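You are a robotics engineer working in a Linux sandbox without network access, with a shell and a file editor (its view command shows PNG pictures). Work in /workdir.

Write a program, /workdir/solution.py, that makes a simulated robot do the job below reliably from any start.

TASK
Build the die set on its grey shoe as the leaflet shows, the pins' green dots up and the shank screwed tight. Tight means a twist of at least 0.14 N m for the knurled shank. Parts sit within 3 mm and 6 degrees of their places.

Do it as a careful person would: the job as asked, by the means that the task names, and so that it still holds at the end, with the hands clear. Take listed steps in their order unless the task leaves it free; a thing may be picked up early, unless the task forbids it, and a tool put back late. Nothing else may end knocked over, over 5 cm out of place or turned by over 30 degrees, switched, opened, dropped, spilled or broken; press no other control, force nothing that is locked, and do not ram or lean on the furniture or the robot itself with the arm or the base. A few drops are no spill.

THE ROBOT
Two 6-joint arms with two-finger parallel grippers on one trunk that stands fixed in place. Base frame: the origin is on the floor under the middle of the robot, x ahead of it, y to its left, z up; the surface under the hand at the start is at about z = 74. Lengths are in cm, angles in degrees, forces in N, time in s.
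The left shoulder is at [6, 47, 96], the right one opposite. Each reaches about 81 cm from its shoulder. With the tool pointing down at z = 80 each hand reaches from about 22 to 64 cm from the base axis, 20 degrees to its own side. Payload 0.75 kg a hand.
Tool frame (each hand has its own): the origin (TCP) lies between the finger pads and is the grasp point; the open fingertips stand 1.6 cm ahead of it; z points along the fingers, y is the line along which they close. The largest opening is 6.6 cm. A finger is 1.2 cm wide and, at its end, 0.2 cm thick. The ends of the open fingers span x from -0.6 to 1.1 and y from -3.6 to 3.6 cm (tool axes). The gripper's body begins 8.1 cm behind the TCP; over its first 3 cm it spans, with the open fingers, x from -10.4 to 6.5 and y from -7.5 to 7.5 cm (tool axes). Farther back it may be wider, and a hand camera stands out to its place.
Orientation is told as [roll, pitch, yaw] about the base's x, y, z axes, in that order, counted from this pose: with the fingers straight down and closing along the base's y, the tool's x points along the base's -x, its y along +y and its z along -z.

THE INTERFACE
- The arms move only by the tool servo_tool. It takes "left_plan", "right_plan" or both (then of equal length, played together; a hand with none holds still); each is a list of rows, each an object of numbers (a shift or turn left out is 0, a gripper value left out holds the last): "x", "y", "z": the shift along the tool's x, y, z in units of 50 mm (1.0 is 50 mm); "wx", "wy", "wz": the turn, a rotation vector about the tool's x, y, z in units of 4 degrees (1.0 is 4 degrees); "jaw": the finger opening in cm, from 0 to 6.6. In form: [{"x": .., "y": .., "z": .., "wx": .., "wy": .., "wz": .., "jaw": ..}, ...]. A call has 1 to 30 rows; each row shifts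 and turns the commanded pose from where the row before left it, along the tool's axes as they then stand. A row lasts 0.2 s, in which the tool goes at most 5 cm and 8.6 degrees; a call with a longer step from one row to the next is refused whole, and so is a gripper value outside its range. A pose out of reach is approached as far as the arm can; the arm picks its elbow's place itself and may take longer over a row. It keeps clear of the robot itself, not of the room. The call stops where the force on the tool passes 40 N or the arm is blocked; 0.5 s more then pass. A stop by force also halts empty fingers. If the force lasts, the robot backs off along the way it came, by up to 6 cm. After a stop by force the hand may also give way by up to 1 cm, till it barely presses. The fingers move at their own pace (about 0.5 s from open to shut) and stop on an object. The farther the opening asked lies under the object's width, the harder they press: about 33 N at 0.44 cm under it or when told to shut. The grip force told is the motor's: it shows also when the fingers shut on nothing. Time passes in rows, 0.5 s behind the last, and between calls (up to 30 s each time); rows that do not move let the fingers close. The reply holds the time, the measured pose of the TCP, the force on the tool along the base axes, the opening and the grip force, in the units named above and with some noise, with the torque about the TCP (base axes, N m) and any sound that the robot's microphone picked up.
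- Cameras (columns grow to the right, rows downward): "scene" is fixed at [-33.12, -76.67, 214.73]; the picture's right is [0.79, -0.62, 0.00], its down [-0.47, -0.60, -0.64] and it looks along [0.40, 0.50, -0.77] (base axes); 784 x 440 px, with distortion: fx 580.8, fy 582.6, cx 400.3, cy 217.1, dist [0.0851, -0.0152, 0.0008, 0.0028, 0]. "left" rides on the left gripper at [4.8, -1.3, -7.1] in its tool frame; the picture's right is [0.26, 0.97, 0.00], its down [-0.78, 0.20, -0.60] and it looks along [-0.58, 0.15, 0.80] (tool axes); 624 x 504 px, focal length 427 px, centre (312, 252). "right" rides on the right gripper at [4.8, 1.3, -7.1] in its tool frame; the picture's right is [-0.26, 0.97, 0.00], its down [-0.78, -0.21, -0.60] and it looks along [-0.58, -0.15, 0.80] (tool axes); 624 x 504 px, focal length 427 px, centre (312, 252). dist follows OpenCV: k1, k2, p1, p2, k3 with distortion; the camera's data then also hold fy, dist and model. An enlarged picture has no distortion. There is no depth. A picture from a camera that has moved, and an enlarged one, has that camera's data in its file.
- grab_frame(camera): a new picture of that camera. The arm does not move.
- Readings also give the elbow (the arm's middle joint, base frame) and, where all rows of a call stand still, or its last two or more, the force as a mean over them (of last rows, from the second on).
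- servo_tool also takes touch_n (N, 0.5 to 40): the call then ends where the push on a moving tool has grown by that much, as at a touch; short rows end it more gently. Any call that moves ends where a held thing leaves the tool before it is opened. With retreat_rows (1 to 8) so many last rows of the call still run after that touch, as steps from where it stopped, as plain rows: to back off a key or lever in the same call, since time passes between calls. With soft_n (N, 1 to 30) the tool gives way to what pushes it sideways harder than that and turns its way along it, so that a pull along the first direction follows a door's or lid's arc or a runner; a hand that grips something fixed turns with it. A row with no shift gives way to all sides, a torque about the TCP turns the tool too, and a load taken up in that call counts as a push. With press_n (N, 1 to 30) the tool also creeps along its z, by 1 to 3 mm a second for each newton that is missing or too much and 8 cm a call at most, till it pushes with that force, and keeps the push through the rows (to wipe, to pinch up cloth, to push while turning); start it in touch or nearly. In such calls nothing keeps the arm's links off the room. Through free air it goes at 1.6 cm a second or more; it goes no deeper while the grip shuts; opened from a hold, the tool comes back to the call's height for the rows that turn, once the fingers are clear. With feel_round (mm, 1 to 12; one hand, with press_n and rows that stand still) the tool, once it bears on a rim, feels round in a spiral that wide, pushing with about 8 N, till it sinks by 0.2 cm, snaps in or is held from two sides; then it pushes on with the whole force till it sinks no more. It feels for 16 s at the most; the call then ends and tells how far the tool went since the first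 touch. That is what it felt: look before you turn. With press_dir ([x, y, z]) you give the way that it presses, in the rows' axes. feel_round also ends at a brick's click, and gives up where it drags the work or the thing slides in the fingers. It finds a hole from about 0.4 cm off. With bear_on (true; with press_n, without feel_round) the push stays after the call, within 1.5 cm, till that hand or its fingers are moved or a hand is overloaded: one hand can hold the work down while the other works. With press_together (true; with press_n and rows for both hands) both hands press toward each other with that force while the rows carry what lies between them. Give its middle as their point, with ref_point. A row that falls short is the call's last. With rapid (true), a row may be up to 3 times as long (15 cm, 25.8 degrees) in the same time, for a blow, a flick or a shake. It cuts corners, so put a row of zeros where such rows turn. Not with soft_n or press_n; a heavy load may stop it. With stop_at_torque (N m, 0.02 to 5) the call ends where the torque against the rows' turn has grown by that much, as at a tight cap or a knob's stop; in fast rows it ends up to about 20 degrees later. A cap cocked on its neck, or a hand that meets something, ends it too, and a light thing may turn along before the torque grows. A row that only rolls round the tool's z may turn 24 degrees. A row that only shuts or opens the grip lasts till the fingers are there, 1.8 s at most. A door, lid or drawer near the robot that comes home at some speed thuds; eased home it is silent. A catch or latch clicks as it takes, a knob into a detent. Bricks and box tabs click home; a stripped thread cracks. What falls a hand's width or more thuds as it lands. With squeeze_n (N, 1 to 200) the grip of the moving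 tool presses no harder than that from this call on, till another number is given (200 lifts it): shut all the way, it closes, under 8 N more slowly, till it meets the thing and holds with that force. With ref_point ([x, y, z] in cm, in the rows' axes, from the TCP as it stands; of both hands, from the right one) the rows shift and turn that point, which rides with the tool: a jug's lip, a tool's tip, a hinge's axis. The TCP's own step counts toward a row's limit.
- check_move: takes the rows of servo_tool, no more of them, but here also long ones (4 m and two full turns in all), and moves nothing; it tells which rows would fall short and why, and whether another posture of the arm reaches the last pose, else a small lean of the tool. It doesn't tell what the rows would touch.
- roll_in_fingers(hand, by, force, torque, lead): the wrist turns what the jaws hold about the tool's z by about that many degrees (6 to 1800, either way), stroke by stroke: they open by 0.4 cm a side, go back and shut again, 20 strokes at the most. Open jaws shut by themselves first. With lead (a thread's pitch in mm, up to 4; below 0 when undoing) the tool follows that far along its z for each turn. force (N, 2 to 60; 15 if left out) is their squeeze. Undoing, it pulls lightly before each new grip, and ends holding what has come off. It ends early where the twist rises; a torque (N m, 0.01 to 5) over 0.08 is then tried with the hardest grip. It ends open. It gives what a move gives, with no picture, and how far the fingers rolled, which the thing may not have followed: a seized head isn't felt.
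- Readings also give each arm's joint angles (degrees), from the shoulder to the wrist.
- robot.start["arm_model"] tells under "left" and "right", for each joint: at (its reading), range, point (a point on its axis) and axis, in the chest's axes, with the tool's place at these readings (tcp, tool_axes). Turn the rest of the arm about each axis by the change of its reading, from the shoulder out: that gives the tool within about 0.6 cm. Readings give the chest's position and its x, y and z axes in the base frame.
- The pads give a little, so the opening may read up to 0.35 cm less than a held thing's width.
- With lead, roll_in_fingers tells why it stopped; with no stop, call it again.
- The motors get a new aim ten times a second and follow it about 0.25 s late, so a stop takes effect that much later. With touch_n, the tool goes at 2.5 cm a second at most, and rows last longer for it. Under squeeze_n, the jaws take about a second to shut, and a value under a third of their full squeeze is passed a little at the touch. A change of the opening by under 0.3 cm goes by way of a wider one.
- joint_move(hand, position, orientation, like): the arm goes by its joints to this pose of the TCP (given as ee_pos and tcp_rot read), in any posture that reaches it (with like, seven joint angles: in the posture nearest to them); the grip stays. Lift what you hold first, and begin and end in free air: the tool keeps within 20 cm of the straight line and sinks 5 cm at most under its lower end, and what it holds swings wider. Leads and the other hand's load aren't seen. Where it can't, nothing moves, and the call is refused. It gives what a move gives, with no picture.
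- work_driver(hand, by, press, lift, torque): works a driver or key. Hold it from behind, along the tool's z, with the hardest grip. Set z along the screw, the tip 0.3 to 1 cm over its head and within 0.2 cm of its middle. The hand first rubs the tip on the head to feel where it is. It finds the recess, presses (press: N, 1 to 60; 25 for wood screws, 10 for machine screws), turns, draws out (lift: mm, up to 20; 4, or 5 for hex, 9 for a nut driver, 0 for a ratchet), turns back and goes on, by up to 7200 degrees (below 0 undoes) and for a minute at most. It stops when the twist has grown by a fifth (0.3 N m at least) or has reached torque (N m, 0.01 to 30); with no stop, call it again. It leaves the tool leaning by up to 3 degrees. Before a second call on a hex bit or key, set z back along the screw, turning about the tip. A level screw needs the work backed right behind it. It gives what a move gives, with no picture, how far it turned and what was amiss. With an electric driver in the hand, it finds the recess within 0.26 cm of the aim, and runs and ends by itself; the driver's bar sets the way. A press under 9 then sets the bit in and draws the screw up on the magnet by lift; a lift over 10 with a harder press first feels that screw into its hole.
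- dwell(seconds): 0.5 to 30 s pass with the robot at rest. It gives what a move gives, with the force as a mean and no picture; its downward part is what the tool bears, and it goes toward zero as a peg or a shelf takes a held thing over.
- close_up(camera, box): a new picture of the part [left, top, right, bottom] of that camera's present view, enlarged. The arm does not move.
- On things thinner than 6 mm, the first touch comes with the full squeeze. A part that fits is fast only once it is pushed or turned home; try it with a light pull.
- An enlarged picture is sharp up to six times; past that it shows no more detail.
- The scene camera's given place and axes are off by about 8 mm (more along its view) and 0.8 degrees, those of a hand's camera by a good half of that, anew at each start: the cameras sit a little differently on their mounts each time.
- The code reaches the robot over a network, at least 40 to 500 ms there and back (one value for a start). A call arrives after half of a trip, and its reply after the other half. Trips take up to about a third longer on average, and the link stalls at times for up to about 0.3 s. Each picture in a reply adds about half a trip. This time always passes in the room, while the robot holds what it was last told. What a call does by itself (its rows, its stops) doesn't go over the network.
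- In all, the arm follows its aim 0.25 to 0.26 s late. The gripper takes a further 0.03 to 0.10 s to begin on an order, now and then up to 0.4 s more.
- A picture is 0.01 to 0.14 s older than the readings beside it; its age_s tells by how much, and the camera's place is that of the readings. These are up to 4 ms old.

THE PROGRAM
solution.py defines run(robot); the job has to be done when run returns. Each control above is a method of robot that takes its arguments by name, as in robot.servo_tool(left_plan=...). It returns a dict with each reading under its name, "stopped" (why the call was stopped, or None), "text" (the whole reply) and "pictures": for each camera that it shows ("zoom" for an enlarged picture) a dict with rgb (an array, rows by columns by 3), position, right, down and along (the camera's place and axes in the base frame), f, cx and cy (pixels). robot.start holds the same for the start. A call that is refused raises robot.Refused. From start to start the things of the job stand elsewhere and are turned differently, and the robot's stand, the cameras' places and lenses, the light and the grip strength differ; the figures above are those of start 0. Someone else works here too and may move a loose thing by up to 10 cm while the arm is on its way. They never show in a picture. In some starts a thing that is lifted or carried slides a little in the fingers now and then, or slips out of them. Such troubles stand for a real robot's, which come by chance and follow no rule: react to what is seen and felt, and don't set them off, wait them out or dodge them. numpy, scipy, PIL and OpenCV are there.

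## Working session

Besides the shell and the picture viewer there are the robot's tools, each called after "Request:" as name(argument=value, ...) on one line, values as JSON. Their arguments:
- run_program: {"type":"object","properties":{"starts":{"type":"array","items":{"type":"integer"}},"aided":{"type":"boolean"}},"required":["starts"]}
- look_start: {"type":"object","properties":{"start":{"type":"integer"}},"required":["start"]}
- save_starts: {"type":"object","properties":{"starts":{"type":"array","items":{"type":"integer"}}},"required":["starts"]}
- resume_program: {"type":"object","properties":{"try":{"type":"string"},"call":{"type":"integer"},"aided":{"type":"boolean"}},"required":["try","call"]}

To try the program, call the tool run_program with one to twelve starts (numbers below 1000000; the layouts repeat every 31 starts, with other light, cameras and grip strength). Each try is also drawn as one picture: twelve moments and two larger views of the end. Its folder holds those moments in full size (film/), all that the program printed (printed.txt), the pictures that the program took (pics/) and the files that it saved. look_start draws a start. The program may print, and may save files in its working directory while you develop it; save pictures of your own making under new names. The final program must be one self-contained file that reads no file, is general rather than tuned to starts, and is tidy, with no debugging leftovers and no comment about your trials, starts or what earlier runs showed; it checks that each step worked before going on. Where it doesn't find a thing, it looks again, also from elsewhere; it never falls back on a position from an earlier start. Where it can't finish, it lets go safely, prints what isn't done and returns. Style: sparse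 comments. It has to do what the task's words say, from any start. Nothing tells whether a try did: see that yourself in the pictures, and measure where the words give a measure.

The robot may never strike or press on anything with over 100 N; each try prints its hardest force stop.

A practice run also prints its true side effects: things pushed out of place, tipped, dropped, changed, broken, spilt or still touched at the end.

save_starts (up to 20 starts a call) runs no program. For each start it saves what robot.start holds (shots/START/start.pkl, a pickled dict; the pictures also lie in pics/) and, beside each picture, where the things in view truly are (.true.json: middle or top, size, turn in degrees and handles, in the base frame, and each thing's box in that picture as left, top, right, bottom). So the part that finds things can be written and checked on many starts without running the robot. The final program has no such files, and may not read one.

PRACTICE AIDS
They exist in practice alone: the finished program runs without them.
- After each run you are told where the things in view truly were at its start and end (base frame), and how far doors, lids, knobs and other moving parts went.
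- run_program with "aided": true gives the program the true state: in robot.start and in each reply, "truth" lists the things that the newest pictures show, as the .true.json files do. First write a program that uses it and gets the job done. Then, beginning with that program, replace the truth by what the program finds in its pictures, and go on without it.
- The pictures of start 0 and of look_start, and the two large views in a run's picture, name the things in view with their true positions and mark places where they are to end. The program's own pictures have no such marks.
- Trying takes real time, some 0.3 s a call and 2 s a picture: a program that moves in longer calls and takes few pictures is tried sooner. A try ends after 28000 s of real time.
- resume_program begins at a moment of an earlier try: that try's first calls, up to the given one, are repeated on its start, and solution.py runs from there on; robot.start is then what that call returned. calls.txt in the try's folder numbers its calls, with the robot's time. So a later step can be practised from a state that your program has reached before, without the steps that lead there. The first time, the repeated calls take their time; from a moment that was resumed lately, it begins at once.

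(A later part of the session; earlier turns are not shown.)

```bash
cd /workdir; dev/d start47 | grep -v ' PIC \|sink 0 0.0' | cut -c1-200; dev/d start35 | grep -v ' PIC \|sink\|entry' | cut -c1-200
```

```text
[22] missing ['spring']
[22] ===== button left 0 [29.44 0.07] [41.44 15.07 75.6] True
[48] entry [0.08 0.17 1.31] [0.02 -0.04] -1.1
[49] sink 0 None [-0.08 -0.02 0.79] [0.48 0.48] 2.9
[50] sink 1.5 None [-0.09 -0.1 0.47] [0.54 0.56] 2.6
[52] sink 2.0 None [-0.02 0.01 0.04] [0.01 0.1] 9.5
[53] home 0 0.03929115575550668 1.550734472733238 9.5 ([41.8, 15.5, 76.6], [75.6, 77.6], 0, -57.0)
[58] TRUE ([41.8, 15.5, 76.6], [75.6, 77.6], 0, -57.0)
[58] ===== post left 16 [29.94 -11.91] [36.67 15.09 75.4] True
[82] entry [0.07 0.07 1.36] [0.06 0.26] -3.0
[83] sink 0 None [-0.01 0.03 0.97] [0.29 0.45] 2.2
[84] sink 1.5 None [-0.07 -0.05 0.78] [0.46 0.71] 3.6
[87] sink 2.0 None [-0.04 0.01 0.07] [0.24 0.19] 10.7
[88] home 0 0.07308319585871459 0.39842709002265964 10.7 ([37.0, 15.5, 77.1], [75.4, 78.7], 1, -69.0)
[93] TRUE ([37.0, 15.5, 77.1], [75.4, 78.7], 0, -69.0)
[93] ===== pin left 4 [58.59 19.73] [41.45 9.47 74.51] True
[113] entry [0.09 0.05 2.27] [0.03 0.19] -4.7
[114] sink 0 None [-0.02 0.01 1.83] [0.19 0.46] 0.0
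[115] sink 1.5 None [-0.05 -0.02 1.53] [0.34 0.59] 1.1
[119] sink 2.0 None [0.03 0. 0.08] [-0.05 0.14] 9.5
[120] home 0 0.08981965244717571 0.13157130196884065 9.5 ([41.8, 9.9, 78.1], [74.5, 81.7], 1, 148.0)
[125] TRUE ([41.8, 9.9, 78.1], [74.5, 81.7], 0, 148.0)
[125] ===== pin left 0 [28.46 22.22] [41.46 20.67 74.5] True
[147] entry [0.11 0.14 2.32] [-0.04 -0.13] -3.3
[148] sink 0 None [-0.01 -0.03 1.89] [0.35 0.46] 0.7
[149] sink 1.5 None [-0.03 -0.04 1.77] [0.35 0.46] 1.9
[154] sink 2.0 None [-0.02 0.01 0.04] [0.09 0.03] 6.5
[155] home 0 0.025523792334908535 0.23838289569737428 6.5 ([41.8, 21.1, 78.1], [74.5, 81.7], 0, 174.0)
[160] TRUE ([41.8, 21.1, 78.1], [74.5, 81.7], 0, 174.0)
[160] ===== spring left 0 [28.8 11.65] [41.45 9.51 76.51] True
[175] entry [0.03 0.07 5.56] [0.31 -0.05] -0.5
[176] sink 0 None [-0.04 0.05 4.92] [0.68 0.12] 3.0
[183] sink 2.0 None [0.06 -0.06 -0.02] [-0.06 -0.07] 10.7
[184] home 0 -0.015876597468789555 0.12350853444140296 10.7 ([41.7, 9.8, 77.6], [76.5, 78.7], 0, -10.0)
[189] TRUE ([41.8, 9.8, 77.6], [76.5, 78.7], 0, -10.0)
[189] ===== spring left 0 [43.98 33.88] [41.46 20.68 76.5] True
[208] entry [0.01 0.05 5.48] [0.35 0.24] -0.5
[209] sink 0 None [0.04 0.13 5.19] [0.42 0.18] 5.4
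[210] sink 1.5 None [-0.09 -0.05 4.52] [0.87 0.84] 2.4
[217] sink 2.0 None [0.06 0.1 -0.01] [-0.2 -0.32] 9.5
[218] home 0 -0.01458143803588996 0.2680352437546971 9.5 ([41.9, 21.0, 77.6], [76.5, 78.7], 0, 108.0)
[223] TRUE ([41.9, 21.0, 77.6], [76.5, 78.7], 0, 109.0)
[223] ===== bush left 0 [54.59 34.03] [41.47 9.49 78.7] True
[245] entry [0.02 0.08 3.24] [0.13 0.11] -3.8
[246] sink 0 None [-0.1 -0.02 2.59] [0.36 0.29] 1.0
[251] sink 2.0 None [0.05 0.08 0.11] [-0.29 -0.33] 9.2
[252] home 0 0.1556859078577304 0.7020030988152468 9.2 ([41.9, 9.8, 79.7], [78.7, 80.7], 0, 132.0)
[257] TRUE ([41.8, 9.9, 79.7], [78.7, 80.7], 0, 132.0)
[257] ===== bush left 0 [22.23 21.33] [41.48 20.68 78.7] True
[280] entry [0.11 0.03 3.28] [-0.11 -0.02] -1.2
[281] sink 0 None [0.01 -0.03 2.8] [0.16 0.28] 1.7
[287] sink 2.5 0.0 [0.01 0.03 0.15] [-0.11 -0.15] 9.7
[288] sink 3.5 0.3 [-0. -0.01 0.11] [-0.18 -0.22] 13.7
[289] sink 2.0 None [0. -0.01 0.12] [-0.11 -0.15] 9.1
[290] home 0 0.14839950831462545 0.3607852837137414 9.1 ([41.8, 21.1, 79.7], [78.7, 80.7], 0, 157.0)
[295] TRUE ([41.8, 21.1, 79.7], [78.7, 80.7], 0, 157.0)
[295] ===== plate left 0 [51.07 17.45] [41.48 15.09 79.25] True
[313] entry [0.04 0.12 2.75] [-0.12 0.03] -3.3
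[314] sink 0 None [-0.12 -0.07 1.86] [0.61 0.9] -1.5
[317] entry [0.08 0.13 1.86] [0.09 0.43] -3.2
[318] sink 0 None [0. -0. 1.22] [0.51 1.01] 0.9
[321] sink 2.0 None [0.1 0.13 -0.07] [-0.14 -0.15] 8.8
[322] home 0 -0.059607050382410875 0.4236276646560265 8.8 ([41.9, 15.5, 80.4], [79.3, 81.6], 0, -90.0)
[327] TRUE ([41.8, 15.5, 80.4], [79.3, 81.6], 0, -90.0)
[327] ===== punch left 12 [46.25 -1.27] [41.43 15.07 77.85] True
[348] entry [0.11 0.04 4.09] [-0.24 -0.05] -2.9
[349] sink 0 None [-0.06 -0.07 3.25] [0.35 0.49] 1.1
[354] sink 2.0 None [0.04 0.08 0.15] [0.01 -0.01] 12.6
[355] home 0 0.11061218664271166 0.2876472120513905 12.6 ([42.0, 15.4, 80.3], [77.9, 82.8], 0, 11.0)
[360] TRUE ([42.0, 15.4, 80.4], [77.9, 82.8], 0, 12.0)
[360] ===== shank right 0 [40.8 -12.6] [39. 0. 74.] False
[383] sink 2.0 None [0.04 -0.03 0.16] [0. 0.02] 3.5
[384] home 0 0.16192333960427163 0.10075493843939361 3.5 ([39.4, 0.3, 76.5], [74.0, 79.0], 1, -54.0)
[388] TRUE ([39.5, 0.3, 76.4], [74.0, 78.9], 0, -54.0)
[388] ===== shank left 0 [39.09 -0.1] [41.46 15.09 81.3] True
[416] entry [0.02 -0.01 1.73] [0.54 0.01] -1.3
[417] sink 0 None [-0.05 -0.04 1.35] [0.75 0.1] 1.6
[418] sink 1.5 None [-0.25 -0.28 0.92] [1.21 0.62] 2.2
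[422] sink 2.0 None [0.04 -0.01 0.14] [-0.14 -0.03] 6.9
[423] home 0 0.12277574918323353 0.5616256790922254 6.9 ([42.0, 15.4, 83.8], [81.3, 86.2], 1, -34.0)
[428] TRUE ([41.9, 15.4, 83.8], [81.3, 86.2], 0, -34.0)
[435] SAVE
[22] missing []
[22] ===== button left 20 [39.4 -9.22] [46.42 10.06 75.6] True
[58] home 0 0.05108490834051338 1.2798918042979701 5.5 ([46.8, 10.5, 76.6], [75.6, 77.6], 0, -83.0)
[63] TRUE ([46.8, 10.5, 76.6], [75.6, 77.6], 0, -83.0)
[63] ===== post right 24 [37.97 -21.07] [41.62 10.13 75.4] True
[90] home 0 0.059468520344978515 0.22323021015265976 5.7 ([42.0, 10.5, 77.1], [75.4, 78.8], 2, -82.0)
[96] TRUE ([42.0, 10.5, 77.1], [75.4, 78.7], 0, -82.0)
[96] ===== pin left 20 [60.7 10.3] [46.37 4.51 74.5] True
[111] STOPPED stopped in row 3 (left hand): the force on the tool passed its limit at 40 N (the readings are from after the stop); the commanded pose is now the measured one
[111] CRASH Traceback (most recent call last):
 File "solution.py", line 1319, in run
 try: main(Rec(robot))
 ~~~~^^^^^^^^^^^^
 File "solution.py", line 1330, in main
 for st in STEPS: job.build(*st)
 ~~~~~~~~~^^^^^
 File "solution.py", line 1269, in build
 self.put(carry.arm, lambda: world.shoe.T @ seat, entries)
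 ~~~~~~~~^^^^^^^^^^^^^^^^^^^^^^^^^^^^^^^^^^^^^^^^^^^^^^^^^
 File "solution.py", line 1224, in put
 self.travel(arm, at(top + 4))
 ~~~~~~~~~~~^^^^^^^^^^^^^^^^^^
 File "solution.py", line 1095, in travel
 raise Trouble("the arm was stopped on its way")
<run_path>.Trouble: the arm was stopped on its way
```

```bash
cd /workdir && ls src dev runs | head -100 && wc -l src/*
```

```text
dev:
bodyfit.py
build.py
d
ed.py
errm.py
fing.py
fr.py
fr2.py
fr3.py
harness.py
jl.py
k0.py
lib.py
mont.py
ov.py
over.py
plan_all.py
posefit.py
poses.pkl
reach.py
replay8.py
shapefit.py
t1.py
t2.py
tx.py
x_probe.py
x_step.py
x_survey.py
x_try.py

runs:
002_start1
004_start1
005_start10
006_start1
008_start1
008_start12
008_start27
008_start9
009_start27
010_start62
010_start63
011_start47
012_start47
013_start48
014_start47
015_start47
016_start47
017_start35
017_start47

src:
a_geometry.py
b_shapes.py
c_view.py
d_arm.py
e_map.py
f_plan.py
g_job.py
   96 src/a_geometry.py
  132 src/b_shapes.py
  189 src/c_view.py
  226 src/d_arm.py
  290 src/e_map.py
  119 src/f_plan.py
  223 src/g_job.py
 1275 total
```

```bash
cd /workdir && cat src/a_geometry.py src/b_shapes.py src/c_view.py
```

```text
"""Builds the die set: finds the parts with the hand cameras and sets them in one by one."""
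import itertools

import cv2
import numpy as np

DEG = np.pi / 180
UP = np.array([0.0, 0.0, 1.0])
DOWN = np.diag([-1.0, 1.0, -1.0])
TABLE = 74.0


class Trouble(Exception):
    """A step did not work out."""


# ---------------------------------------------------------------- geometry

def norm(v):
    return np.linalg.norm(v, axis=-1)


def unit(v):
    v = np.asarray(v, float)
    return v / np.maximum(norm(v), 1e-12)[..., None]


def rot(v):
    return cv2.Rodrigues(np.array(v, float))[0]


def turn_of(R):
    return cv2.Rodrigues(np.ascontiguousarray(R[:3, :3]))[0].ravel()


def rot_y(a):
    return rot([0, a, 0])


def rot_z(a):
    return rot([0, 0, a])


def swing(a, b):
    """The shortest rotation that takes the direction a to b."""
    c = np.cross(a, b)
    return rot(unit(c) * np.arctan2(norm(c), np.dot(a, b)))


def wrap(a, period=2 * np.pi):
    return (a + period / 2) % period - period / 2


def pose(p, R=None):
    T = np.eye(4)
    T[:3, 3] = p
    if R is not None:
        T[:3, :3] = R
    return T


def inv(T):
    return pose(-T[:3, :3].T @ T[:3, 3], T[:3, :3].T)


def apply(T, X):
    return np.asarray(X, float) @ T[:3, :3].T + T[:3, 3]


def shifted(T, d):
    return pose(T[:3, 3] + d, T[:3, :3])


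def nudged(T, d):
    """T shifted by d[:3] and turned about its own origin by d[3:]."""
    return pose(T[:3, 3] + d[:3], rot(d[3:6]) @ T[:3, :3])


def gap(A, B):
    """The nudge that takes A to B."""
    return np.r_[B[:3, 3] - A[:3, 3], turn_of(B[:3, :3] @ A[:3, :3].T)]


def yaw_of(T):
    return np.arctan2(T[1, 0], T[0, 0])


def lean_of(T):
    return np.arccos(np.clip(T[2, 2], -1, 1))


def hand_axes(heading, lean=0.0):
    """Fingers down, leaning outward along the heading, closing level."""
    return rot_z(heading) @ rot_y(-lean) @ DOWN


# ---------------------------------------------------------------- the parts

class Shape:
    """A part, upright, with its origin in the middle of its foot.

    drums: (r, z0, z1); box: (half length, half width, height); bores: (x, y, r, floor);
    rings: round edges (x, y, r, z[, fillet]); patch: a ring (r0, r1, z) of the part's colour.
    """

    def __init__(self, colour, patch, drums=(), box=None, bores=(), rings=()):
        self.colour, self.patch, self.drums = colour, patch, drums
        self.box, self.bores, self.rings = box, bores, rings
        self.height = max([d[2] for d in drums] + [box[2] if box else 0])
        self.radius = np.hypot(*box[:2]) if box else max(d[0] for d in drums)

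    def distance(self, X):
        """About how far the points lie outside the part, bores filled."""
        r, z = np.hypot(X[..., 0], X[..., 1]), X[..., 2]
        outs = [(r - R, np.maximum(z0 - z, z - z1)) for R, z0, z1 in self.drums]
        if self.box:
            a, b, h = self.box
            outs.append((np.maximum(abs(X[..., 0]) - a, abs(X[..., 1]) - b), np.maximum(-z, z - h)))
        return np.min([np.maximum(*out) for out in outs], axis=0)

    def holds(self, X, grow):
        inside = self.distance(X) < grow
        for x, y, r, floor in self.bores:
            inside &= (np.hypot(X[..., 0] - x, X[..., 1] - y) > r - grow) | (X[..., 2] < floor + grow)
        return inside

    def edges(self, eye, step):
        """Points and tangents along each edge or outline that may show from the eye."""
        found = []

        def line(a, b):
            a, b = np.array(a, float), np.array(b, float)
            n = max(2, int(norm(b - a) / step))
            found.append((a + (b - a) * ((np.arange(n) + 0.5) / n)[:, None], np.tile(unit(b - a), (n, 1))))

        for x, y, r, z, *fillet in self.rings:
            phi = np.linspace(0, 2 * np.pi, max(12, int(2 * np.pi * r / step)), endpoint=False)
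            out = np.c_[np.cos(phi), np.sin(phi), 0 * phi]
            X, along = r * out + [x, y, z], np.cross(UP, out)
            if fillet:
                n = unit(np.cross(along, X - eye))
                n *= np.sign((n * (out + UP)).sum(1))[:, None]
                rim = (n[:, 2] > 0) & ((n * out).sum(1) > 0)
                X, along = (X + fillet[0] * n)[rim], along[rim]
            found.append((X, along))
        for r, z0, z1 in (d for d in self.drums if d[2] - d[1] > 0.7):
            half = np.arccos(min(1.0, r / (np.hypot(*eye[:2]) + 1e-9)))
            for phi in np.arctan2(eye[1], eye[0]) + np.array([half, -half]):
                line([r * np.cos(phi), r * np.sin(phi), z0 + 0.1], [r * np.cos(phi), r * np.sin(phi), z1 - 0.1])
        if self.box:
            a, b, h = self.box
            corners = np.array([(a, b), (-a, b), (-a, -b), (a, -b)])
            facing = [eye[1] > b, eye[0] < -a, eye[1] < -b, eye[0] > a]
            for i, (p, q) in enumerate(zip(corners, np.roll(corners, -1, 0))):
                line([*p, h], [*q, h])
                if facing[i]:
                    line([*p, 0.03], [*q, 0.03])
                if facing[i] or facing[i - 1]:
                    line([*p, 0.1], [*p, h - 0.1])
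        return found

    def patch_points(self):
        r0, r1, z = self.patch
        k = np.arange(90)
        r = np.sqrt(r0 ** 2 + (r1 ** 2 - r0 ** 2) * (k + 0.5) / len(k))
        X = np.c_[r * np.cos(2.4 * k), r * np.sin(2.4 * k), np.full(len(k), z)]
        return X[self.holds(X - 0.2 * UP, -0.1)] if self.box else X


PIN_X, ROW_Y, POST_Y = 5.6, 1.7, -3.1
SHOE_BORES = [(-PIN_X, ROW_Y, 1.1, 0.5), (PIN_X, ROW_Y, 1.1, 0.5), (0, ROW_Y, 1.21, 1.5), (0, POST_Y, 0.59, 1.3)]
SHAPES = {
    "shoe": Shape("slate", (0, 9, 2.45), box=(8.48, 4.98, 2.45), bores=SHOE_BORES,
                  rings=[(x, y, r, 2.36) for x, y, r, _ in SHOE_BORES]),
    "holder": Shape("white", (0, 9, 3.96), box=(9.0, 2.5, 3.96), bores=[(0, 0, 0.64, 1.0)],
                    rings=[(0, 0, 0.64, 3.89)]),
    "plate": Shape("steel", (1.5, 8, 1.36), box=(8.0, 2.5, 1.36), drums=[(1.3, 1.4, 2.26)],
                   bores=[(-PIN_X, 0, 1.51, -1), (PIN_X, 0, 1.51, -1), (0, 0, 0.55, -1)],
                   rings=[(-PIN_X, 0, 1.51, 1.27), (PIN_X, 0, 1.51, 1.27), (0, 0, 0.55, 2.19), (0, 0, 1.3, 2.24)]),
    "button": Shape("steel", (0.6, 1.4, 2.0), drums=[(1.49, 0.9, 1.98), (1.19, 0, 0.9)], bores=[(0, 0, 0.41, -1)],
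                    rings=[(0, 0, 1.47, 1.96), (0, 0, 1.49, 0.91), (0, 0, 0.41, 1.92), (0, 0, 1.17, 0.05)]),
    "post": Shape("red", (0, 0.8, 3.3), drums=[(0.89, 1.1, 3.26), (0.58, 0, 1.1)],
                  rings=[(0, 0, 0.87, 3.22), (0, 0, 0.88, 1.14), (0, 0, 0.55, 0.05)]),
    "pin": Shape("green", (0, 0.38, 7.2), drums=[(1.09, 0, 6.65), (0.6, 6.65, 7.2)],
                 rings=[(0, 0, 0.47, 7.19), (0, 0, 1.08, 0.05), (0, 0, 0.58, 6.66, 0.5), (0, 0, 1.1, 1.75)]),
    "spring": Shape("blue", (1.25, 1.6, 2.2), drums=[(1.66, 0, 2.18)], bores=[(0, 0, 1.2, -1)],
                    rings=[(0, 0, 1.67, 2.15), (0, 0, 1.19, 2.17), (0, 0, 1.65, 0.02), (0, 0, 1.22, 0.03)]),
    "bush": Shape("brass", (1.15, 1.45, 2.0), drums=[(1.83, 0, 0.48), (1.49, 0.48, 1.9)], bores=[(0, 0, 1.11, -1)],
                  rings=[(0, 0, 1.47, 1.84), (0, 0, 1.11, 1.9), (0, 0, 1.83, 0.45), (0, 0, 1.82, 0.03),
                         (0, 0, 1.11, 0.11)]),
    "punch": Shape("black", (0, 0.8, 4.9), drums=[(0.89, 3.74, 4.87), (0.54, 1.4, 3.74), (0.39, 0, 1.4)],
                   rings=[(0, 0, 0.88, 4.84), (0, 0, 0.87, 3.76), (0, 0, 0.39, 0.02)]),
    "shank": Shape("black", (0, 0.9, 4.85), drums=[(1.77, 0, 2.62), (0.97, 2.62, 4.83)],
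                   rings=[(0, 0, 0.96, 4.78), (0, 0, 1.76, 2.59), (0, 0, 1.76, 0.08)]),
}


class Body:
    """A part with its pose T, its slot in the map's state and, once built in, its seat on the shoe."""

    def __init__(self, kind, T):
        self.kind, self.shape, self.T = kind, SHAPES[kind], T
        self.slot, self.seat = None, None
        self.score, self.fit, self.misses = 0.0, 0.0, 0

    @property
    def xy(self):
        return self.middle[:2]

    @property
    def middle(self):
        return apply(self.T, [0, 0, self.shape.height / 2])

    def hides(self, eye, X, grow):
        """Which of the points it covers, seen from the eye."""
        reach = np.hypot(self.shape.radius, self.shape.height / 2) + 0.3
        ray, hidden = unit(eye - X), np.zeros(len(X), bool)
        nearest = ((self.middle - X) * ray).sum(1)
        half = np.sqrt(np.maximum(reach ** 2 - norm(X + ray * nearest[:, None] - self.middle) ** 2, 0))
        near = (half > 0) & (nearest + half > 0.1)
        if near.any():
            start, end = np.maximum(nearest - half, 0.08)[near], (nearest + half)[near]
            t = start[:, None] + (end - start)[:, None] * np.linspace(0, 1, 28) ** 1.6
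            P = X[near, None] + ray[near, None] * t[..., None]
            hidden[near] = self.shape.holds(apply(inv(self.T), P), grow).any(1)
        return hidden


# ---------------------------------------------------------------- pictures

TIP_Z = 1.62
PAD = np.array([0.24, 0.0, TIP_Z - 0.3])
# A finger's outline, with y counted outward from its tip's inner edge.
FINGER_LINES = np.array([[(-0.25, 0, TIP_Z), (0.72, 0, TIP_Z)], [(-1.92, 0.45, -3), (-0.25, 0, TIP_Z)],
                         [(0.72, 0.22, TIP_Z), (1.46, 1.78, -2)]])
# The finger's faces as rows (a, b, c, d): inside, a x + b y + c (z - TIP_Z) + d < 0.
FINGER_FACES = np.array([(0, 0, 1, 0), (0, -1, -0.097, 0), (0, 1, 0.44, -0.22),
                         (-1, 0, 0.362, -0.25), (1, 0, 0.225, -0.72)])


def ramp(x, a, b):
    return np.clip((x - a) / (b - a), 0, 1)


def sample(image, uv):
    uv = uv.astype(np.float32)
    return cv2.remap(image, uv[..., 0], uv[..., 1], cv2.INTER_LINEAR, borderMode=cv2.BORDER_REPLICATE)


class View:
    """A hand camera's picture, with the best guess T of where the camera was."""

    def __init__(self, picture, mount, jaw, tint=None):
        self.rgb = cv2.GaussianBlur(picture["rgb"].astype(np.float32), (0, 0), 0.8)
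        self.f, self.centre = picture["f"], np.array([picture["cx"], picture["cy"]]) - 0.5
        self.size = np.array(self.rgb.shape[1::-1])
        u, _, v = np.linalg.svd(np.array([picture["right"], picture["down"], picture["along"]], float).T)
        self.told = pose(picture["position"], u @ v)
        self.T, self.mount, self.jaw = self.told, mount, jaw
        self.tone = np.log(self.rgb + 25)
        self.tint = self.bench_tint(tint)
        self.colours = {}

    @property
    def eye(self):
        return self.T[:3, 3]

    @property
    def tool(self):
        return self.T @ inv(self.mount)

    def chroma(self):
        r, g, b = np.log(self.rgb + 6).transpose(2, 0, 1)
        return np.dstack([r - g, b - g, g])

    def bench_tint(self, earlier):
        """The bench's chroma and brightness, against which all colours are judged."""
        c = self.chroma()[::4, ::4].reshape(-1, 3)
        green = (c[:, 0] + c[:, 1] < -0.24) & (c[:, 0] + c[:, 1] > -0.8) & (c[:, 2] > 3.9)
        green &= abs(c[:, 0] - c[:, 1]) < 0.6
        if green.mean() < 0.04 and earlier is not None:
            return earlier
        return np.median(c[green] if green.any() else c, axis=0)

    def colour(self, name):
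        """How much each pixel looks like the named finish, from 0 to 1."""
        if not self.colours:
            a, b, light = (self.chroma() - self.tint).astype(np.float32).transpose(2, 0, 1)
            grey = ramp(a + b, 0.16, 0.3) * ramp(abs(a - b), 0.55, 0.35) * ramp(a + b, 1.1, 0.85)
            self.colours = {
                "blue": ramp(b - a, 0.45, 0.75) * ramp(b, 0.25, 0.45),
                "red": ramp(a, 0.6, 0.85) * ramp(b, -0.2, 0.0),
                "brass": ramp(a - b, 0.25, 0.5) * ramp(a, 0.12, 0.25) * ramp(b, 0.1, -0.05),
                "green": ramp(-a, 0.08, 0.25) * ramp(b, 0.15, 0.03),
                "black": ramp(light, -0.25, -0.55) * ramp(abs(a - b), 0.55, 0.35) * ramp(a + b, 0.05, 0.2),
                "slate": grey * ramp(light, 0.3, 0.0) * ramp(light, -1.9, -1.5) * ramp(b - a, -0.08, 0.0),
                "white": grey * ramp(light, -0.3, 0.0),
                "steel": grey * ramp(light, -1.0, -0.6),
                "bench": ramp(np.hypot(a, b), 0.2, 0.12) * ramp(light, -1.3, -0.9),
            }
        return self.colours[name]

    def project(self, X):
        c = apply(inv(self.T), X)
        return self.f * c[..., :2] / np.maximum(c[..., 2:], 0.5) + self.centre

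    def depth(self, X):
        return (X - self.eye) @ self.T[:3, 2]

    def on_level(self, uv, z):
        """Where the pixels' rays meet the height z."""
        uv = (np.asarray(uv, float) - self.centre) / self.f
        ray = np.concatenate([uv, np.ones_like(uv[..., :1])], -1) @ self.T[:3, :3].T
        return self.eye + ray * (z - self.eye[2]) / np.minimum(ray[..., 2:], -0.05)

    def shows(self, X, margin=0.08):
        """Which points lie in the picture and not behind a finger."""
        uv = self.project(X)
        seen = (uv > 3).all(1) & (uv < self.size - 4).all(1) & (self.depth(X) > 1)
        eye, P = self.mount[:3, 3], apply(inv(self.tool), X)
        for side in (1, -1):
            a, b = ((Q * [1, side, 1] - [0, self.jaw / 2, TIP_Z]) @ FINGER_FACES[:, :3].T
                    + FINGER_FACES[:, 3] - margin for Q in (eye, P))
            t = a / np.where(abs(a - b) < 1e-9, 1e-9, a - b)
            enters, leaves = np.where(a > b, t, 0).max(1), np.where(a < b, t, 1).min(1)
            seen &= np.maximum(enters, 0) >= np.minimum(leaves, 1)
        return seen

    def visible(self, body, X, others):
        seen = self.shows(X)
        for other in [body] + [o for o in others if o is not body]:
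            if seen.any():
                seen[seen] = ~other.hides(self.eye, X[seen], -0.045 if other is body else 0.03)
        return seen

    def normals(self, X, along):
        """The pixels of edge points, the edges' normals there and how little they are foreshortened."""
        uv = self.project(X)
        t = (self.project(X + 0.01 * along) - uv) * 100
        return uv, unit(t)[:, ::-1] * [1, -1], norm(t) * self.depth(X) / self.f

    def outline(self, body, others=()):
        """The body's visible edge points and tangents, in its own axes."""
        step = np.clip(4 * self.depth(body.middle) / self.f, 0.15, 0.4) * (1.5 if body.shape.box else 1)
        X, along = map(np.vstack, zip(*body.shape.edges(apply(inv(body.T), self.eye), step)))
        W = apply(body.T, X)
        keep = self.visible(body, W, others) & (self.normals(W, along @ body.T[:3, :3].T)[2] > 0.2)
        return X[keep], along[keep]

    def find_edges(self, uv, n, spread):
        """How far along each normal the likeliest edge lies, and how clear it is (0 to 1)."""
        k = np.arange(-np.ceil(2.5 * spread) - 2, np.ceil(2.5 * spread) + 2.1, 0.5)
        line, side = uv[:, None] + n[:, None] * k[:, None], (n[:, ::-1] * [1, -1])[:, None]
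        profile = sum(sample(self.tone, line + s * side) for s in (-2, -1, 0, 1, 2)) / 5
        slope = profile[:, 3:] - profile[:, :-3]
        mean = slope.mean(2, keepdims=True)
        power = np.sqrt(mean[..., 0] ** 2 + 2 * ((slope - mean) ** 2).sum(2)) / 1.5
        a, b, c = power[:, :-2], power[:, 1:-1], power[:, 2:]
        at = k[1:-4] + 0.75 + 0.25 * np.clip((c - a) / np.maximum(2 * b - a - c, 1e-6), -1, 1)
        merit = np.where((b >= a) & (b > c), np.maximum(b - 0.006, 0), 0) ** 0.7 * np.exp(-0.5 * (at / spread) ** 2)
        best = np.arange(len(uv)), merit.argmax(1)
        return at[best], ramp(b[best], 0.008, 0.035) * (merit[best] > 0)

    def pulls(self, body, outline, spread):
        """Weighted rows (points, gradients, misses) that draw an outline onto the picture's edges."""
        X = apply(body.T, outline[0])
        uv, n, _ = self.normals(X, outline[1] @ body.T[:3, :3].T)
        miss, clear = self.find_edges(uv, n, spread)
        z = self.depth(X)
        g = np.c_[n, -(n * (uv - self.centre)).sum(1) / self.f] @ self.T[:3, :3].T * (self.f / z)[:, None]
        noise = np.hypot(0.25 * spread, 0.02 * self.f / z)
        fits = clear / (1 + (miss / (1.5 * noise)) ** 2) ** 2
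        share = min(1.0, (36 if body.shape.box else 14) / len(X))
        w = np.sqrt(fits * share) / noise
        return X, g * w[:, None], miss * w, float(np.mean(clear * (abs(miss) < 2 * noise)))

    def search(self, body, reach, others=(), turns=(0.0,)):
        """Slides the body's outline and colour over the picture, up to reach pixels.

        Gives the best score (0 to 1), the shift in pixels and the turn about the upright.
        """
        X, along = self.outline(body, others)
        if len(X) < 8:
            return 0.0, np.zeros(2), 0.0
        patch = body.shape.patch_points()
        patch = patch[self.visible(body, apply(body.T, patch), others)]
        scale = min(1.0, (7 if body.shape.box else 13) * self.depth(body.middle) / self.f)
        tone, colour = (cv2.resize(m, None, fx=scale, fy=scale, interpolation=cv2.INTER_AREA)
                        for m in (self.tone, self.colour(body.shape.colour)))
        gx, gy = (cv2.Sobel(tone, cv2.CV_32F, i, 1 - i) / 8 for i in (1, 0))
        xx, yy, xy = (gx * gx).mean(2), (gy * gy).mean(2), (gx * gy).mean(2)
        r = int(reach * scale) + 1
        pad = r + 2
        maps = [np.pad(m, pad) for m in ((xx - yy) / (xx + yy + 6e-4), 2 * xy / (xx + yy + 6e-4), colour)]

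        def slide(image, uv, weights):
            total = np.zeros((2 * r + 1, 2 * r + 1), np.float32)
            at = np.clip(np.rint((uv + 0.5) * scale - 0.5), -2, np.array(colour.shape[::-1]) + 1).astype(int) + 2
            for (u, v), w in zip(at, weights):
                total += w * image[v:v + 2 * r + 1, u:u + 2 * r + 1]
            return total / max(1, len(at))

        k = np.arange(-r, r + 1) / r
        far = 0.06 * (k[:, None] ** 2 + k ** 2)
        best = (-1.0, np.zeros(2), 0.0)
        for turn in turns:
            T = nudged(body.T, np.array([0, 0, 0, 0, 0, turn]))
            uv, n, _ = self.normals(apply(T, X), along @ T[:3, :3].T)
            score = slide(maps[0], uv, n[:, 0] ** 2 - n[:, 1] ** 2) + slide(maps[1], uv, 2 * n[:, 0] * n[:, 1])
            if len(patch) > 5:
                score *= 0.35 + 0.65 * ramp(slide(maps[2], self.project(apply(T, patch)), np.ones(len(patch))), 0, 0.6)
            v, u = np.unravel_index((score - far).argmax(), score.shape)
            if score[v, u] > best[0]:
                best = (float(score[v, u]), np.array([u - r, v - r]) / scale, turn)
        return best
```

```bash
cd /workdir && cat src/d_arm.py
```

```text
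# ---------------------------------------------------------------- the arms

OPEN = 6.6
# How far each joint's aim leads it when it has just moved, and how far at the most before it moves.
LEAD = np.array([0.17, 0.85, 0.33, 0.15, 0.1, 0.17]) * DEG
STICK = np.array([0.4, 1.1, 0.6, 0.6, 0.5, 0.6]) * DEG
WHOLE_ARM, WRIST, SHOULDER = [1] * 6, [0, 0, 0, 1, 1, 1], [0, 1, 0, 0, 0, 0]
# How far each joint gives, in radians per N cm.
SOFTNESS = DEG / np.array([150, 240, 210, 20, 38, 12])
# Points of the hand that the robot keeps away from its own stand.
KNUCKLES = np.array([(x, y, -8.7) for x in (-1.0, 1.4) for y in (-4.3, 4.3)])
# What is unknown about an arm: joint zeros, give under weight, base shift, camera mount, the rest.
ZEROS, GIVE, BASE, MOUNT, REST = slice(0, 6), slice(6, 9), slice(9, 12), slice(12, 18), slice(18, 24)
ARM_SPREAD = np.r_[np.array([1, 0.8, 0.8, 2.5, 2.5, 2.5, 0.3, 0.3, 0.4]) * DEG, [0.6] * 3,
                   [0.4] * 3, [0.5 * DEG] * 3, [0.05] * 3, [0.15 * DEG] * 3]


class Arm:
    """One arm: its readings, its aim, and what has been learnt about where it truly is."""

    def __init__(self, robot, side):
        self.robot, self.side = robot, side
        self.sign = 1 if side == "left" else -1
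        model = robot.start["arm_model"][side]
        points = np.array(model["point"] + [model["tcp"]])
        self.shoulder = points[1] + robot.start["chest position"]
        self.links = norm(np.diff(points[[1, 3, 5, 7]], axis=0))
        self.take(robot.start)
        self.lead, self.wary = np.zeros(6), 0.0
        self.errors, self.slot = np.zeros(len(ARM_SPREAD)), None
        first = View(robot.start["pictures"][side], np.eye(4), self.jaw)
        self.nominal = pose([4.81, -1.26 * self.sign, -7.09], self.read[:3, :3].T @ first.told[:3, :3])
        self.bias = (first.told @ inv(self.nominal))[:3, 3] - self.read[:3, 3]
        self.tint, self.looked_from = first.tint, first.told
        self.held, self.grip = None, None

    def take(self, reply):
        roll, pitch, yaw = np.array(reply[self.side + "_tcp_rot"]) * DEG
        self.read = pose(reply[self.side + "_ee_pos"], rot_z(yaw) @ rot_y(pitch) @ rot([roll, 0, 0]) @ DOWN)
        self.jaw = reply[self.side + "_gripper_width"]
        self.force = np.array(reply[self.side + "_wrist_force"])
        self.reply = reply

    def forward(self, q):
        """The tool's pose, and a point on each joint's axis with that axis."""
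        axes, R = [], np.eye(3)
        for angle, turn in zip(q, (rot_z, rot_y, rot_y, rot_z, rot_y, rot_z)):
            R = R @ turn(angle)
            axes.append(R)
        elbow = self.shoulder + self.links[0] * axes[1][:, 2]
        wrist = elbow + self.links[1] * axes[2][:, 2]
        return (pose(wrist + self.links[2] * R[:, 2], R), np.array([self.shoulder] * 2 + [elbow] + [wrist] * 3),
                np.array([A[:, i] for A, i in zip(axes, (2, 1, 1, 2, 1, 2))]))

    def joints(self, T):
        upper, fore, hand = self.links
        w = T[:3, 3] - hand * T[:3, 2] - self.shoulder
        bend = np.arccos(np.clip((w @ w - upper ** 2 - fore ** 2) / (2 * upper * fore), -1, 1))
        swivel = np.arctan2(w[1], w[0])
        lift = np.arctan2(np.hypot(w[0], w[1]), w[2]) - np.arctan2(fore * np.sin(bend), upper + fore * np.cos(bend))
        M = (rot_z(swivel) @ rot_y(lift + bend)).T @ T[:3, :3]
        return np.array([swivel, lift, bend, np.arctan2(M[1, 2], M[0, 2]), np.arccos(np.clip(M[2, 2], -1, 1)),
                         np.arctan2(M[2, 1], -M[2, 0])])

    def jacobian(self, q, point):
        _, points, axes = self.forward(q)
        return np.c_[np.cross(axes, point - points), axes].T

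    def error_map(self, read):
        """The matrix that takes the arm's errors to the nudge from the read pose to the true one."""
        q = self.joints(read)
        J = self.jacobian(q, read[:3, 3])
        weight = np.sin([q[1], q[1] + q[2], q[1] + q[2] + q[4]])
        return np.c_[J, J[:, [1, 2, 4]] * weight, np.eye(6)[:, :3], np.zeros((6, 6)), np.eye(6)]

    def true(self, read):
        return nudged(shifted(read, self.bias), self.error_map(read) @ self.errors)

    def reading_for(self, T):
        read = T
        for _ in range(3):
            read = nudged(read, gap(self.true(read), T))
        return read

    @property
    def tool(self):
        return self.true(self.read)

    @property
    def mount(self):
        return nudged(self.nominal, self.errors[MOUNT])

    def heading_to(self, p):
        return np.arctan2(p[1] - self.shoulder[1], p[0] - self.shoulder[0])

    def spare(self, T):
        """About how many degrees the joints have to spare with the tool truly at T."""
        read = nudged(T, -self.error_map(T) @ self.errors)
        q = self.joints(read) / DEG
        stand = (apply(read, KNUCKLES) @ [1, 0, 0.45]).min() - 59.0 - self.wary
        return min(81 - q[1], (q[2] - 10) / 2.5, 160 - q[2], 110 - abs(q[3]), q[4] - 2, 125 - q[4], 172 - abs(q[5]),
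                   4 * stand)

    def within_reach(self, T):
        """The pose drawn toward the shoulder as far as a stretched arm needs."""
        wrist = apply(T, [0, 0, -self.links[2]]) - self.shoulder
        limit = np.sqrt(max((self.links[:2].sum() - 1.5) ** 2 - wrist[2] ** 2, 400))
        return shifted(T, unit(wrist * [1, 1, 0]) * min(0, limit - norm(wrist[:2])))

    def call(self, name, **arguments):
        self.take(getattr(self.robot, name)(**arguments))
        return self.reply

    def send(self, goals, step=4.0, turn=8.0, wait=0, jaw=None, touching=False, **options):
        """Moves from the read pose through the given ones. Gives why the move was stopped, or None."""
        rows, aim, before = [], self.read, self.joints(self.read)
        for goal in goals:
            d = gap(aim, goal)
            n = int(max(norm(d[:3]) / step, norm(d[3:]) / DEG / turn)) + 1
            for _ in range(n):
                values = np.r_[d[:3] @ aim[:3, :3] / 5, d[3:] @ aim[:3, :3] / (4 * DEG)] / n
                rows.append(dict(zip(("x", "y", "z", "wx", "wy", "wz"), values.tolist())))
                aim = nudged(aim, d / n)
        rows += [{"x": 0.0} for _ in range(wait)]
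        if jaw is not None:
            rows[0]["jaw"] = float(jaw)
        for i in range(0, len(rows), 30):
            stopped = self.call("servo_tool", **{self.side + "_plan": rows[i:i + 30]}, **options)["stopped"]
            if stopped:
                self.lead = np.zeros(6)
                return stopped
        went = wrap(self.joints(self.read) - before)
        self.lead = self.lead + wrap(self.joints(aim) - before) - went
        if not touching:
            self.lead = np.where(abs(went) > 0.25 * DEG, np.sign(went) * LEAD, np.clip(self.lead, -STICK, STICK))
        return None

    def go(self, *poses, **options):
        """A coarse move through true poses."""
        return self.send([self.reading_for(T) for T in poses], **options)

    def edge_to(self, T, point=PAD, using=WHOLE_ARM, push=0.0, stir=0.0, touching=False, step=1.0):
        """One small move toward the true pose T that allows for the joints' friction.

        It leaves the tool's point pushing down with so many newtons, after stirring it round by so many cm.
        """
        tool, q = self.tool, self.joints(self.read)
        wanted = np.r_[apply(T, point) - apply(tool, point), gap(tool, T)[3:]]
        J = self.jacobian(q, apply(self.read, point))
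        weight = np.array([1, 1, 0, 0.1, 0.1, 3] if using is WRIST else
                          [0, 0, 1, 0, 0, 0] if using is SHOULDER else [1, 1, 1, 10, 10, 10])
        A = J * weight[:, None] * using
        dq = np.linalg.solve(A.T @ A + 0.3 * np.eye(6), A.T @ (weight * wanted)) - push * J[2] * SOFTNESS
        moving = ramp(abs(dq), 0.04 * DEG, 0.16 * DEG)
        take_up = moving * np.sign(dq) * LEAD - self.lead
        if not touching:
            take_up[(moving > 0.5) & (abs(dq) < 0.45 * DEG) & (take_up * dq < 0)] = 0
        first, last = (nudged(self.read, self.jacobian(q, self.read[:3, 3]) @ d) for d in (take_up, take_up + dq))
        goals = [first] if abs(take_up[1]) > 0.5 * DEG and not push else []
        if stir:
            goals += [shifted(last, stir * r * np.array([np.cos(k), np.sin(k), 0]))
                      for k, r in enumerate((0.5, 1, 1, 1, 1, 1, 1, 0.8, 0.6, 0.4, 0.2))]
        return self.send(goals + [last], step=step, turn=3.0, touching=touching)

    def swoop(self, point):
        """How the tool's point moves as the shoulder alone lowers it by a cm."""
        v = self.jacobian(self.joints(self.read), apply(self.read, point))[:3, 1]
        return v / -v[2]

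    def settle(self, T, point=PAD, within=0.06, rise=0.15, tries=12):
        """Closes in on the true pose T till the tool's point is that near to it sideways and in height."""
        for attempt in range(tries):
            tool, ease = self.tool, 1 + 0.07 * attempt
            high = (apply(tool, point) - apply(T, point))[2]
            level = abs(high) < rise * ease
            goal = shifted(T, -self.swoop(point) * (high if level else np.clip(high, 0, rise / 2)))
            miss = norm((apply(goal, point) - apply(tool, point))[:2])
            square = norm(gap(tool, T)[3:]) < max(0.7, 5 * within) * DEG * ease
            if level and square and miss < within * ease:
                return True
            if self.edge_to(goal, point, WRIST if level and square and miss < 0.18 else WHOLE_ARM):
                break
        return False

    def picture(self):
        view = View(self.robot.grab_frame(camera=self.side)["pictures"][self.side], self.mount, self.jaw, self.tint)
        view.arm, self.tint = self, view.tint
        return view

    def place_camera(self, view):
        """Sets the view's pose by what is known now. Gives its nudge for each of the arm's errors."""
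        read = shifted(view.told @ inv(self.nominal), -self.bias)
        tool, J = self.true(read), self.error_map(read)
        view.mount = self.mount
        view.T = tool @ view.mount
        J[:3] += np.cross(J[3:].T, view.eye - tool[:3, 3]).T
        J[:, MOUNT] = np.kron(np.eye(2), tool[:3, :3])
        return J


def fit_mount(arm, views):
    """The camera's nudge on its mount, with its covariance, from the fingers' outlines."""
    t = np.linspace(0.1, 0.9, 12)[:, None]
    points = np.vstack([a + (b - a) * t for a, b in FINGER_LINES])
    along = np.repeat(unit(FINGER_LINES[:, 1] - FINGER_LINES[:, 0]), len(t), axis=0)
    prior, d = np.diag(ARM_SPREAD[MOUNT] ** -2.0), np.zeros(6)
    for reach in (60, 45, 30, 20, 12, 8, 5, 3, 3):
        H, g = prior.copy(), -prior @ d
        for view, side in itertools.product(views, (1, -1)):
            view.T = nudged(arm.nominal, d)
            X = (points + [0, view.jaw / 2, 0]) * [1, side, 1]
            uv, n, _ = view.normals(X, along * [1, side, 1] * side)
            k = np.arange(-reach, reach + 0.1, 0.25)
            line, width = uv[:, None] + n[:, None] * k[:, None], n[:, None] * (1 + reach / 20)
            inner, outer = (sample(view.rgb, line + s * width)[..., 1] for s in (-1, 1))
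            step = (outer - inner) / (outer + inner + 30 if reach > 6 else 150)
            miss, z = k[step.argmax(1)], view.depth(X)
            good = (step.max(1) > 0.1) & (abs(miss) < reach) & (uv > 4).all(1) & (uv < view.size - 5).all(1)
            G = np.c_[n, -(n * (uv - view.centre)).sum(1) / view.f] @ view.T[:3, :3].T * (view.f / z)[:, None]
            J = -np.c_[G, np.cross(X - view.eye, G)]
            w = good / (1 + (4 * miss / reach) ** 2) / max(1.0, reach / 5) ** 2
            H, g = H + J.T @ (J * w[:, None]), g + J.T @ (w * miss)
        d = d + np.linalg.solve(H, g)
    return d, np.linalg.inv(H)
```

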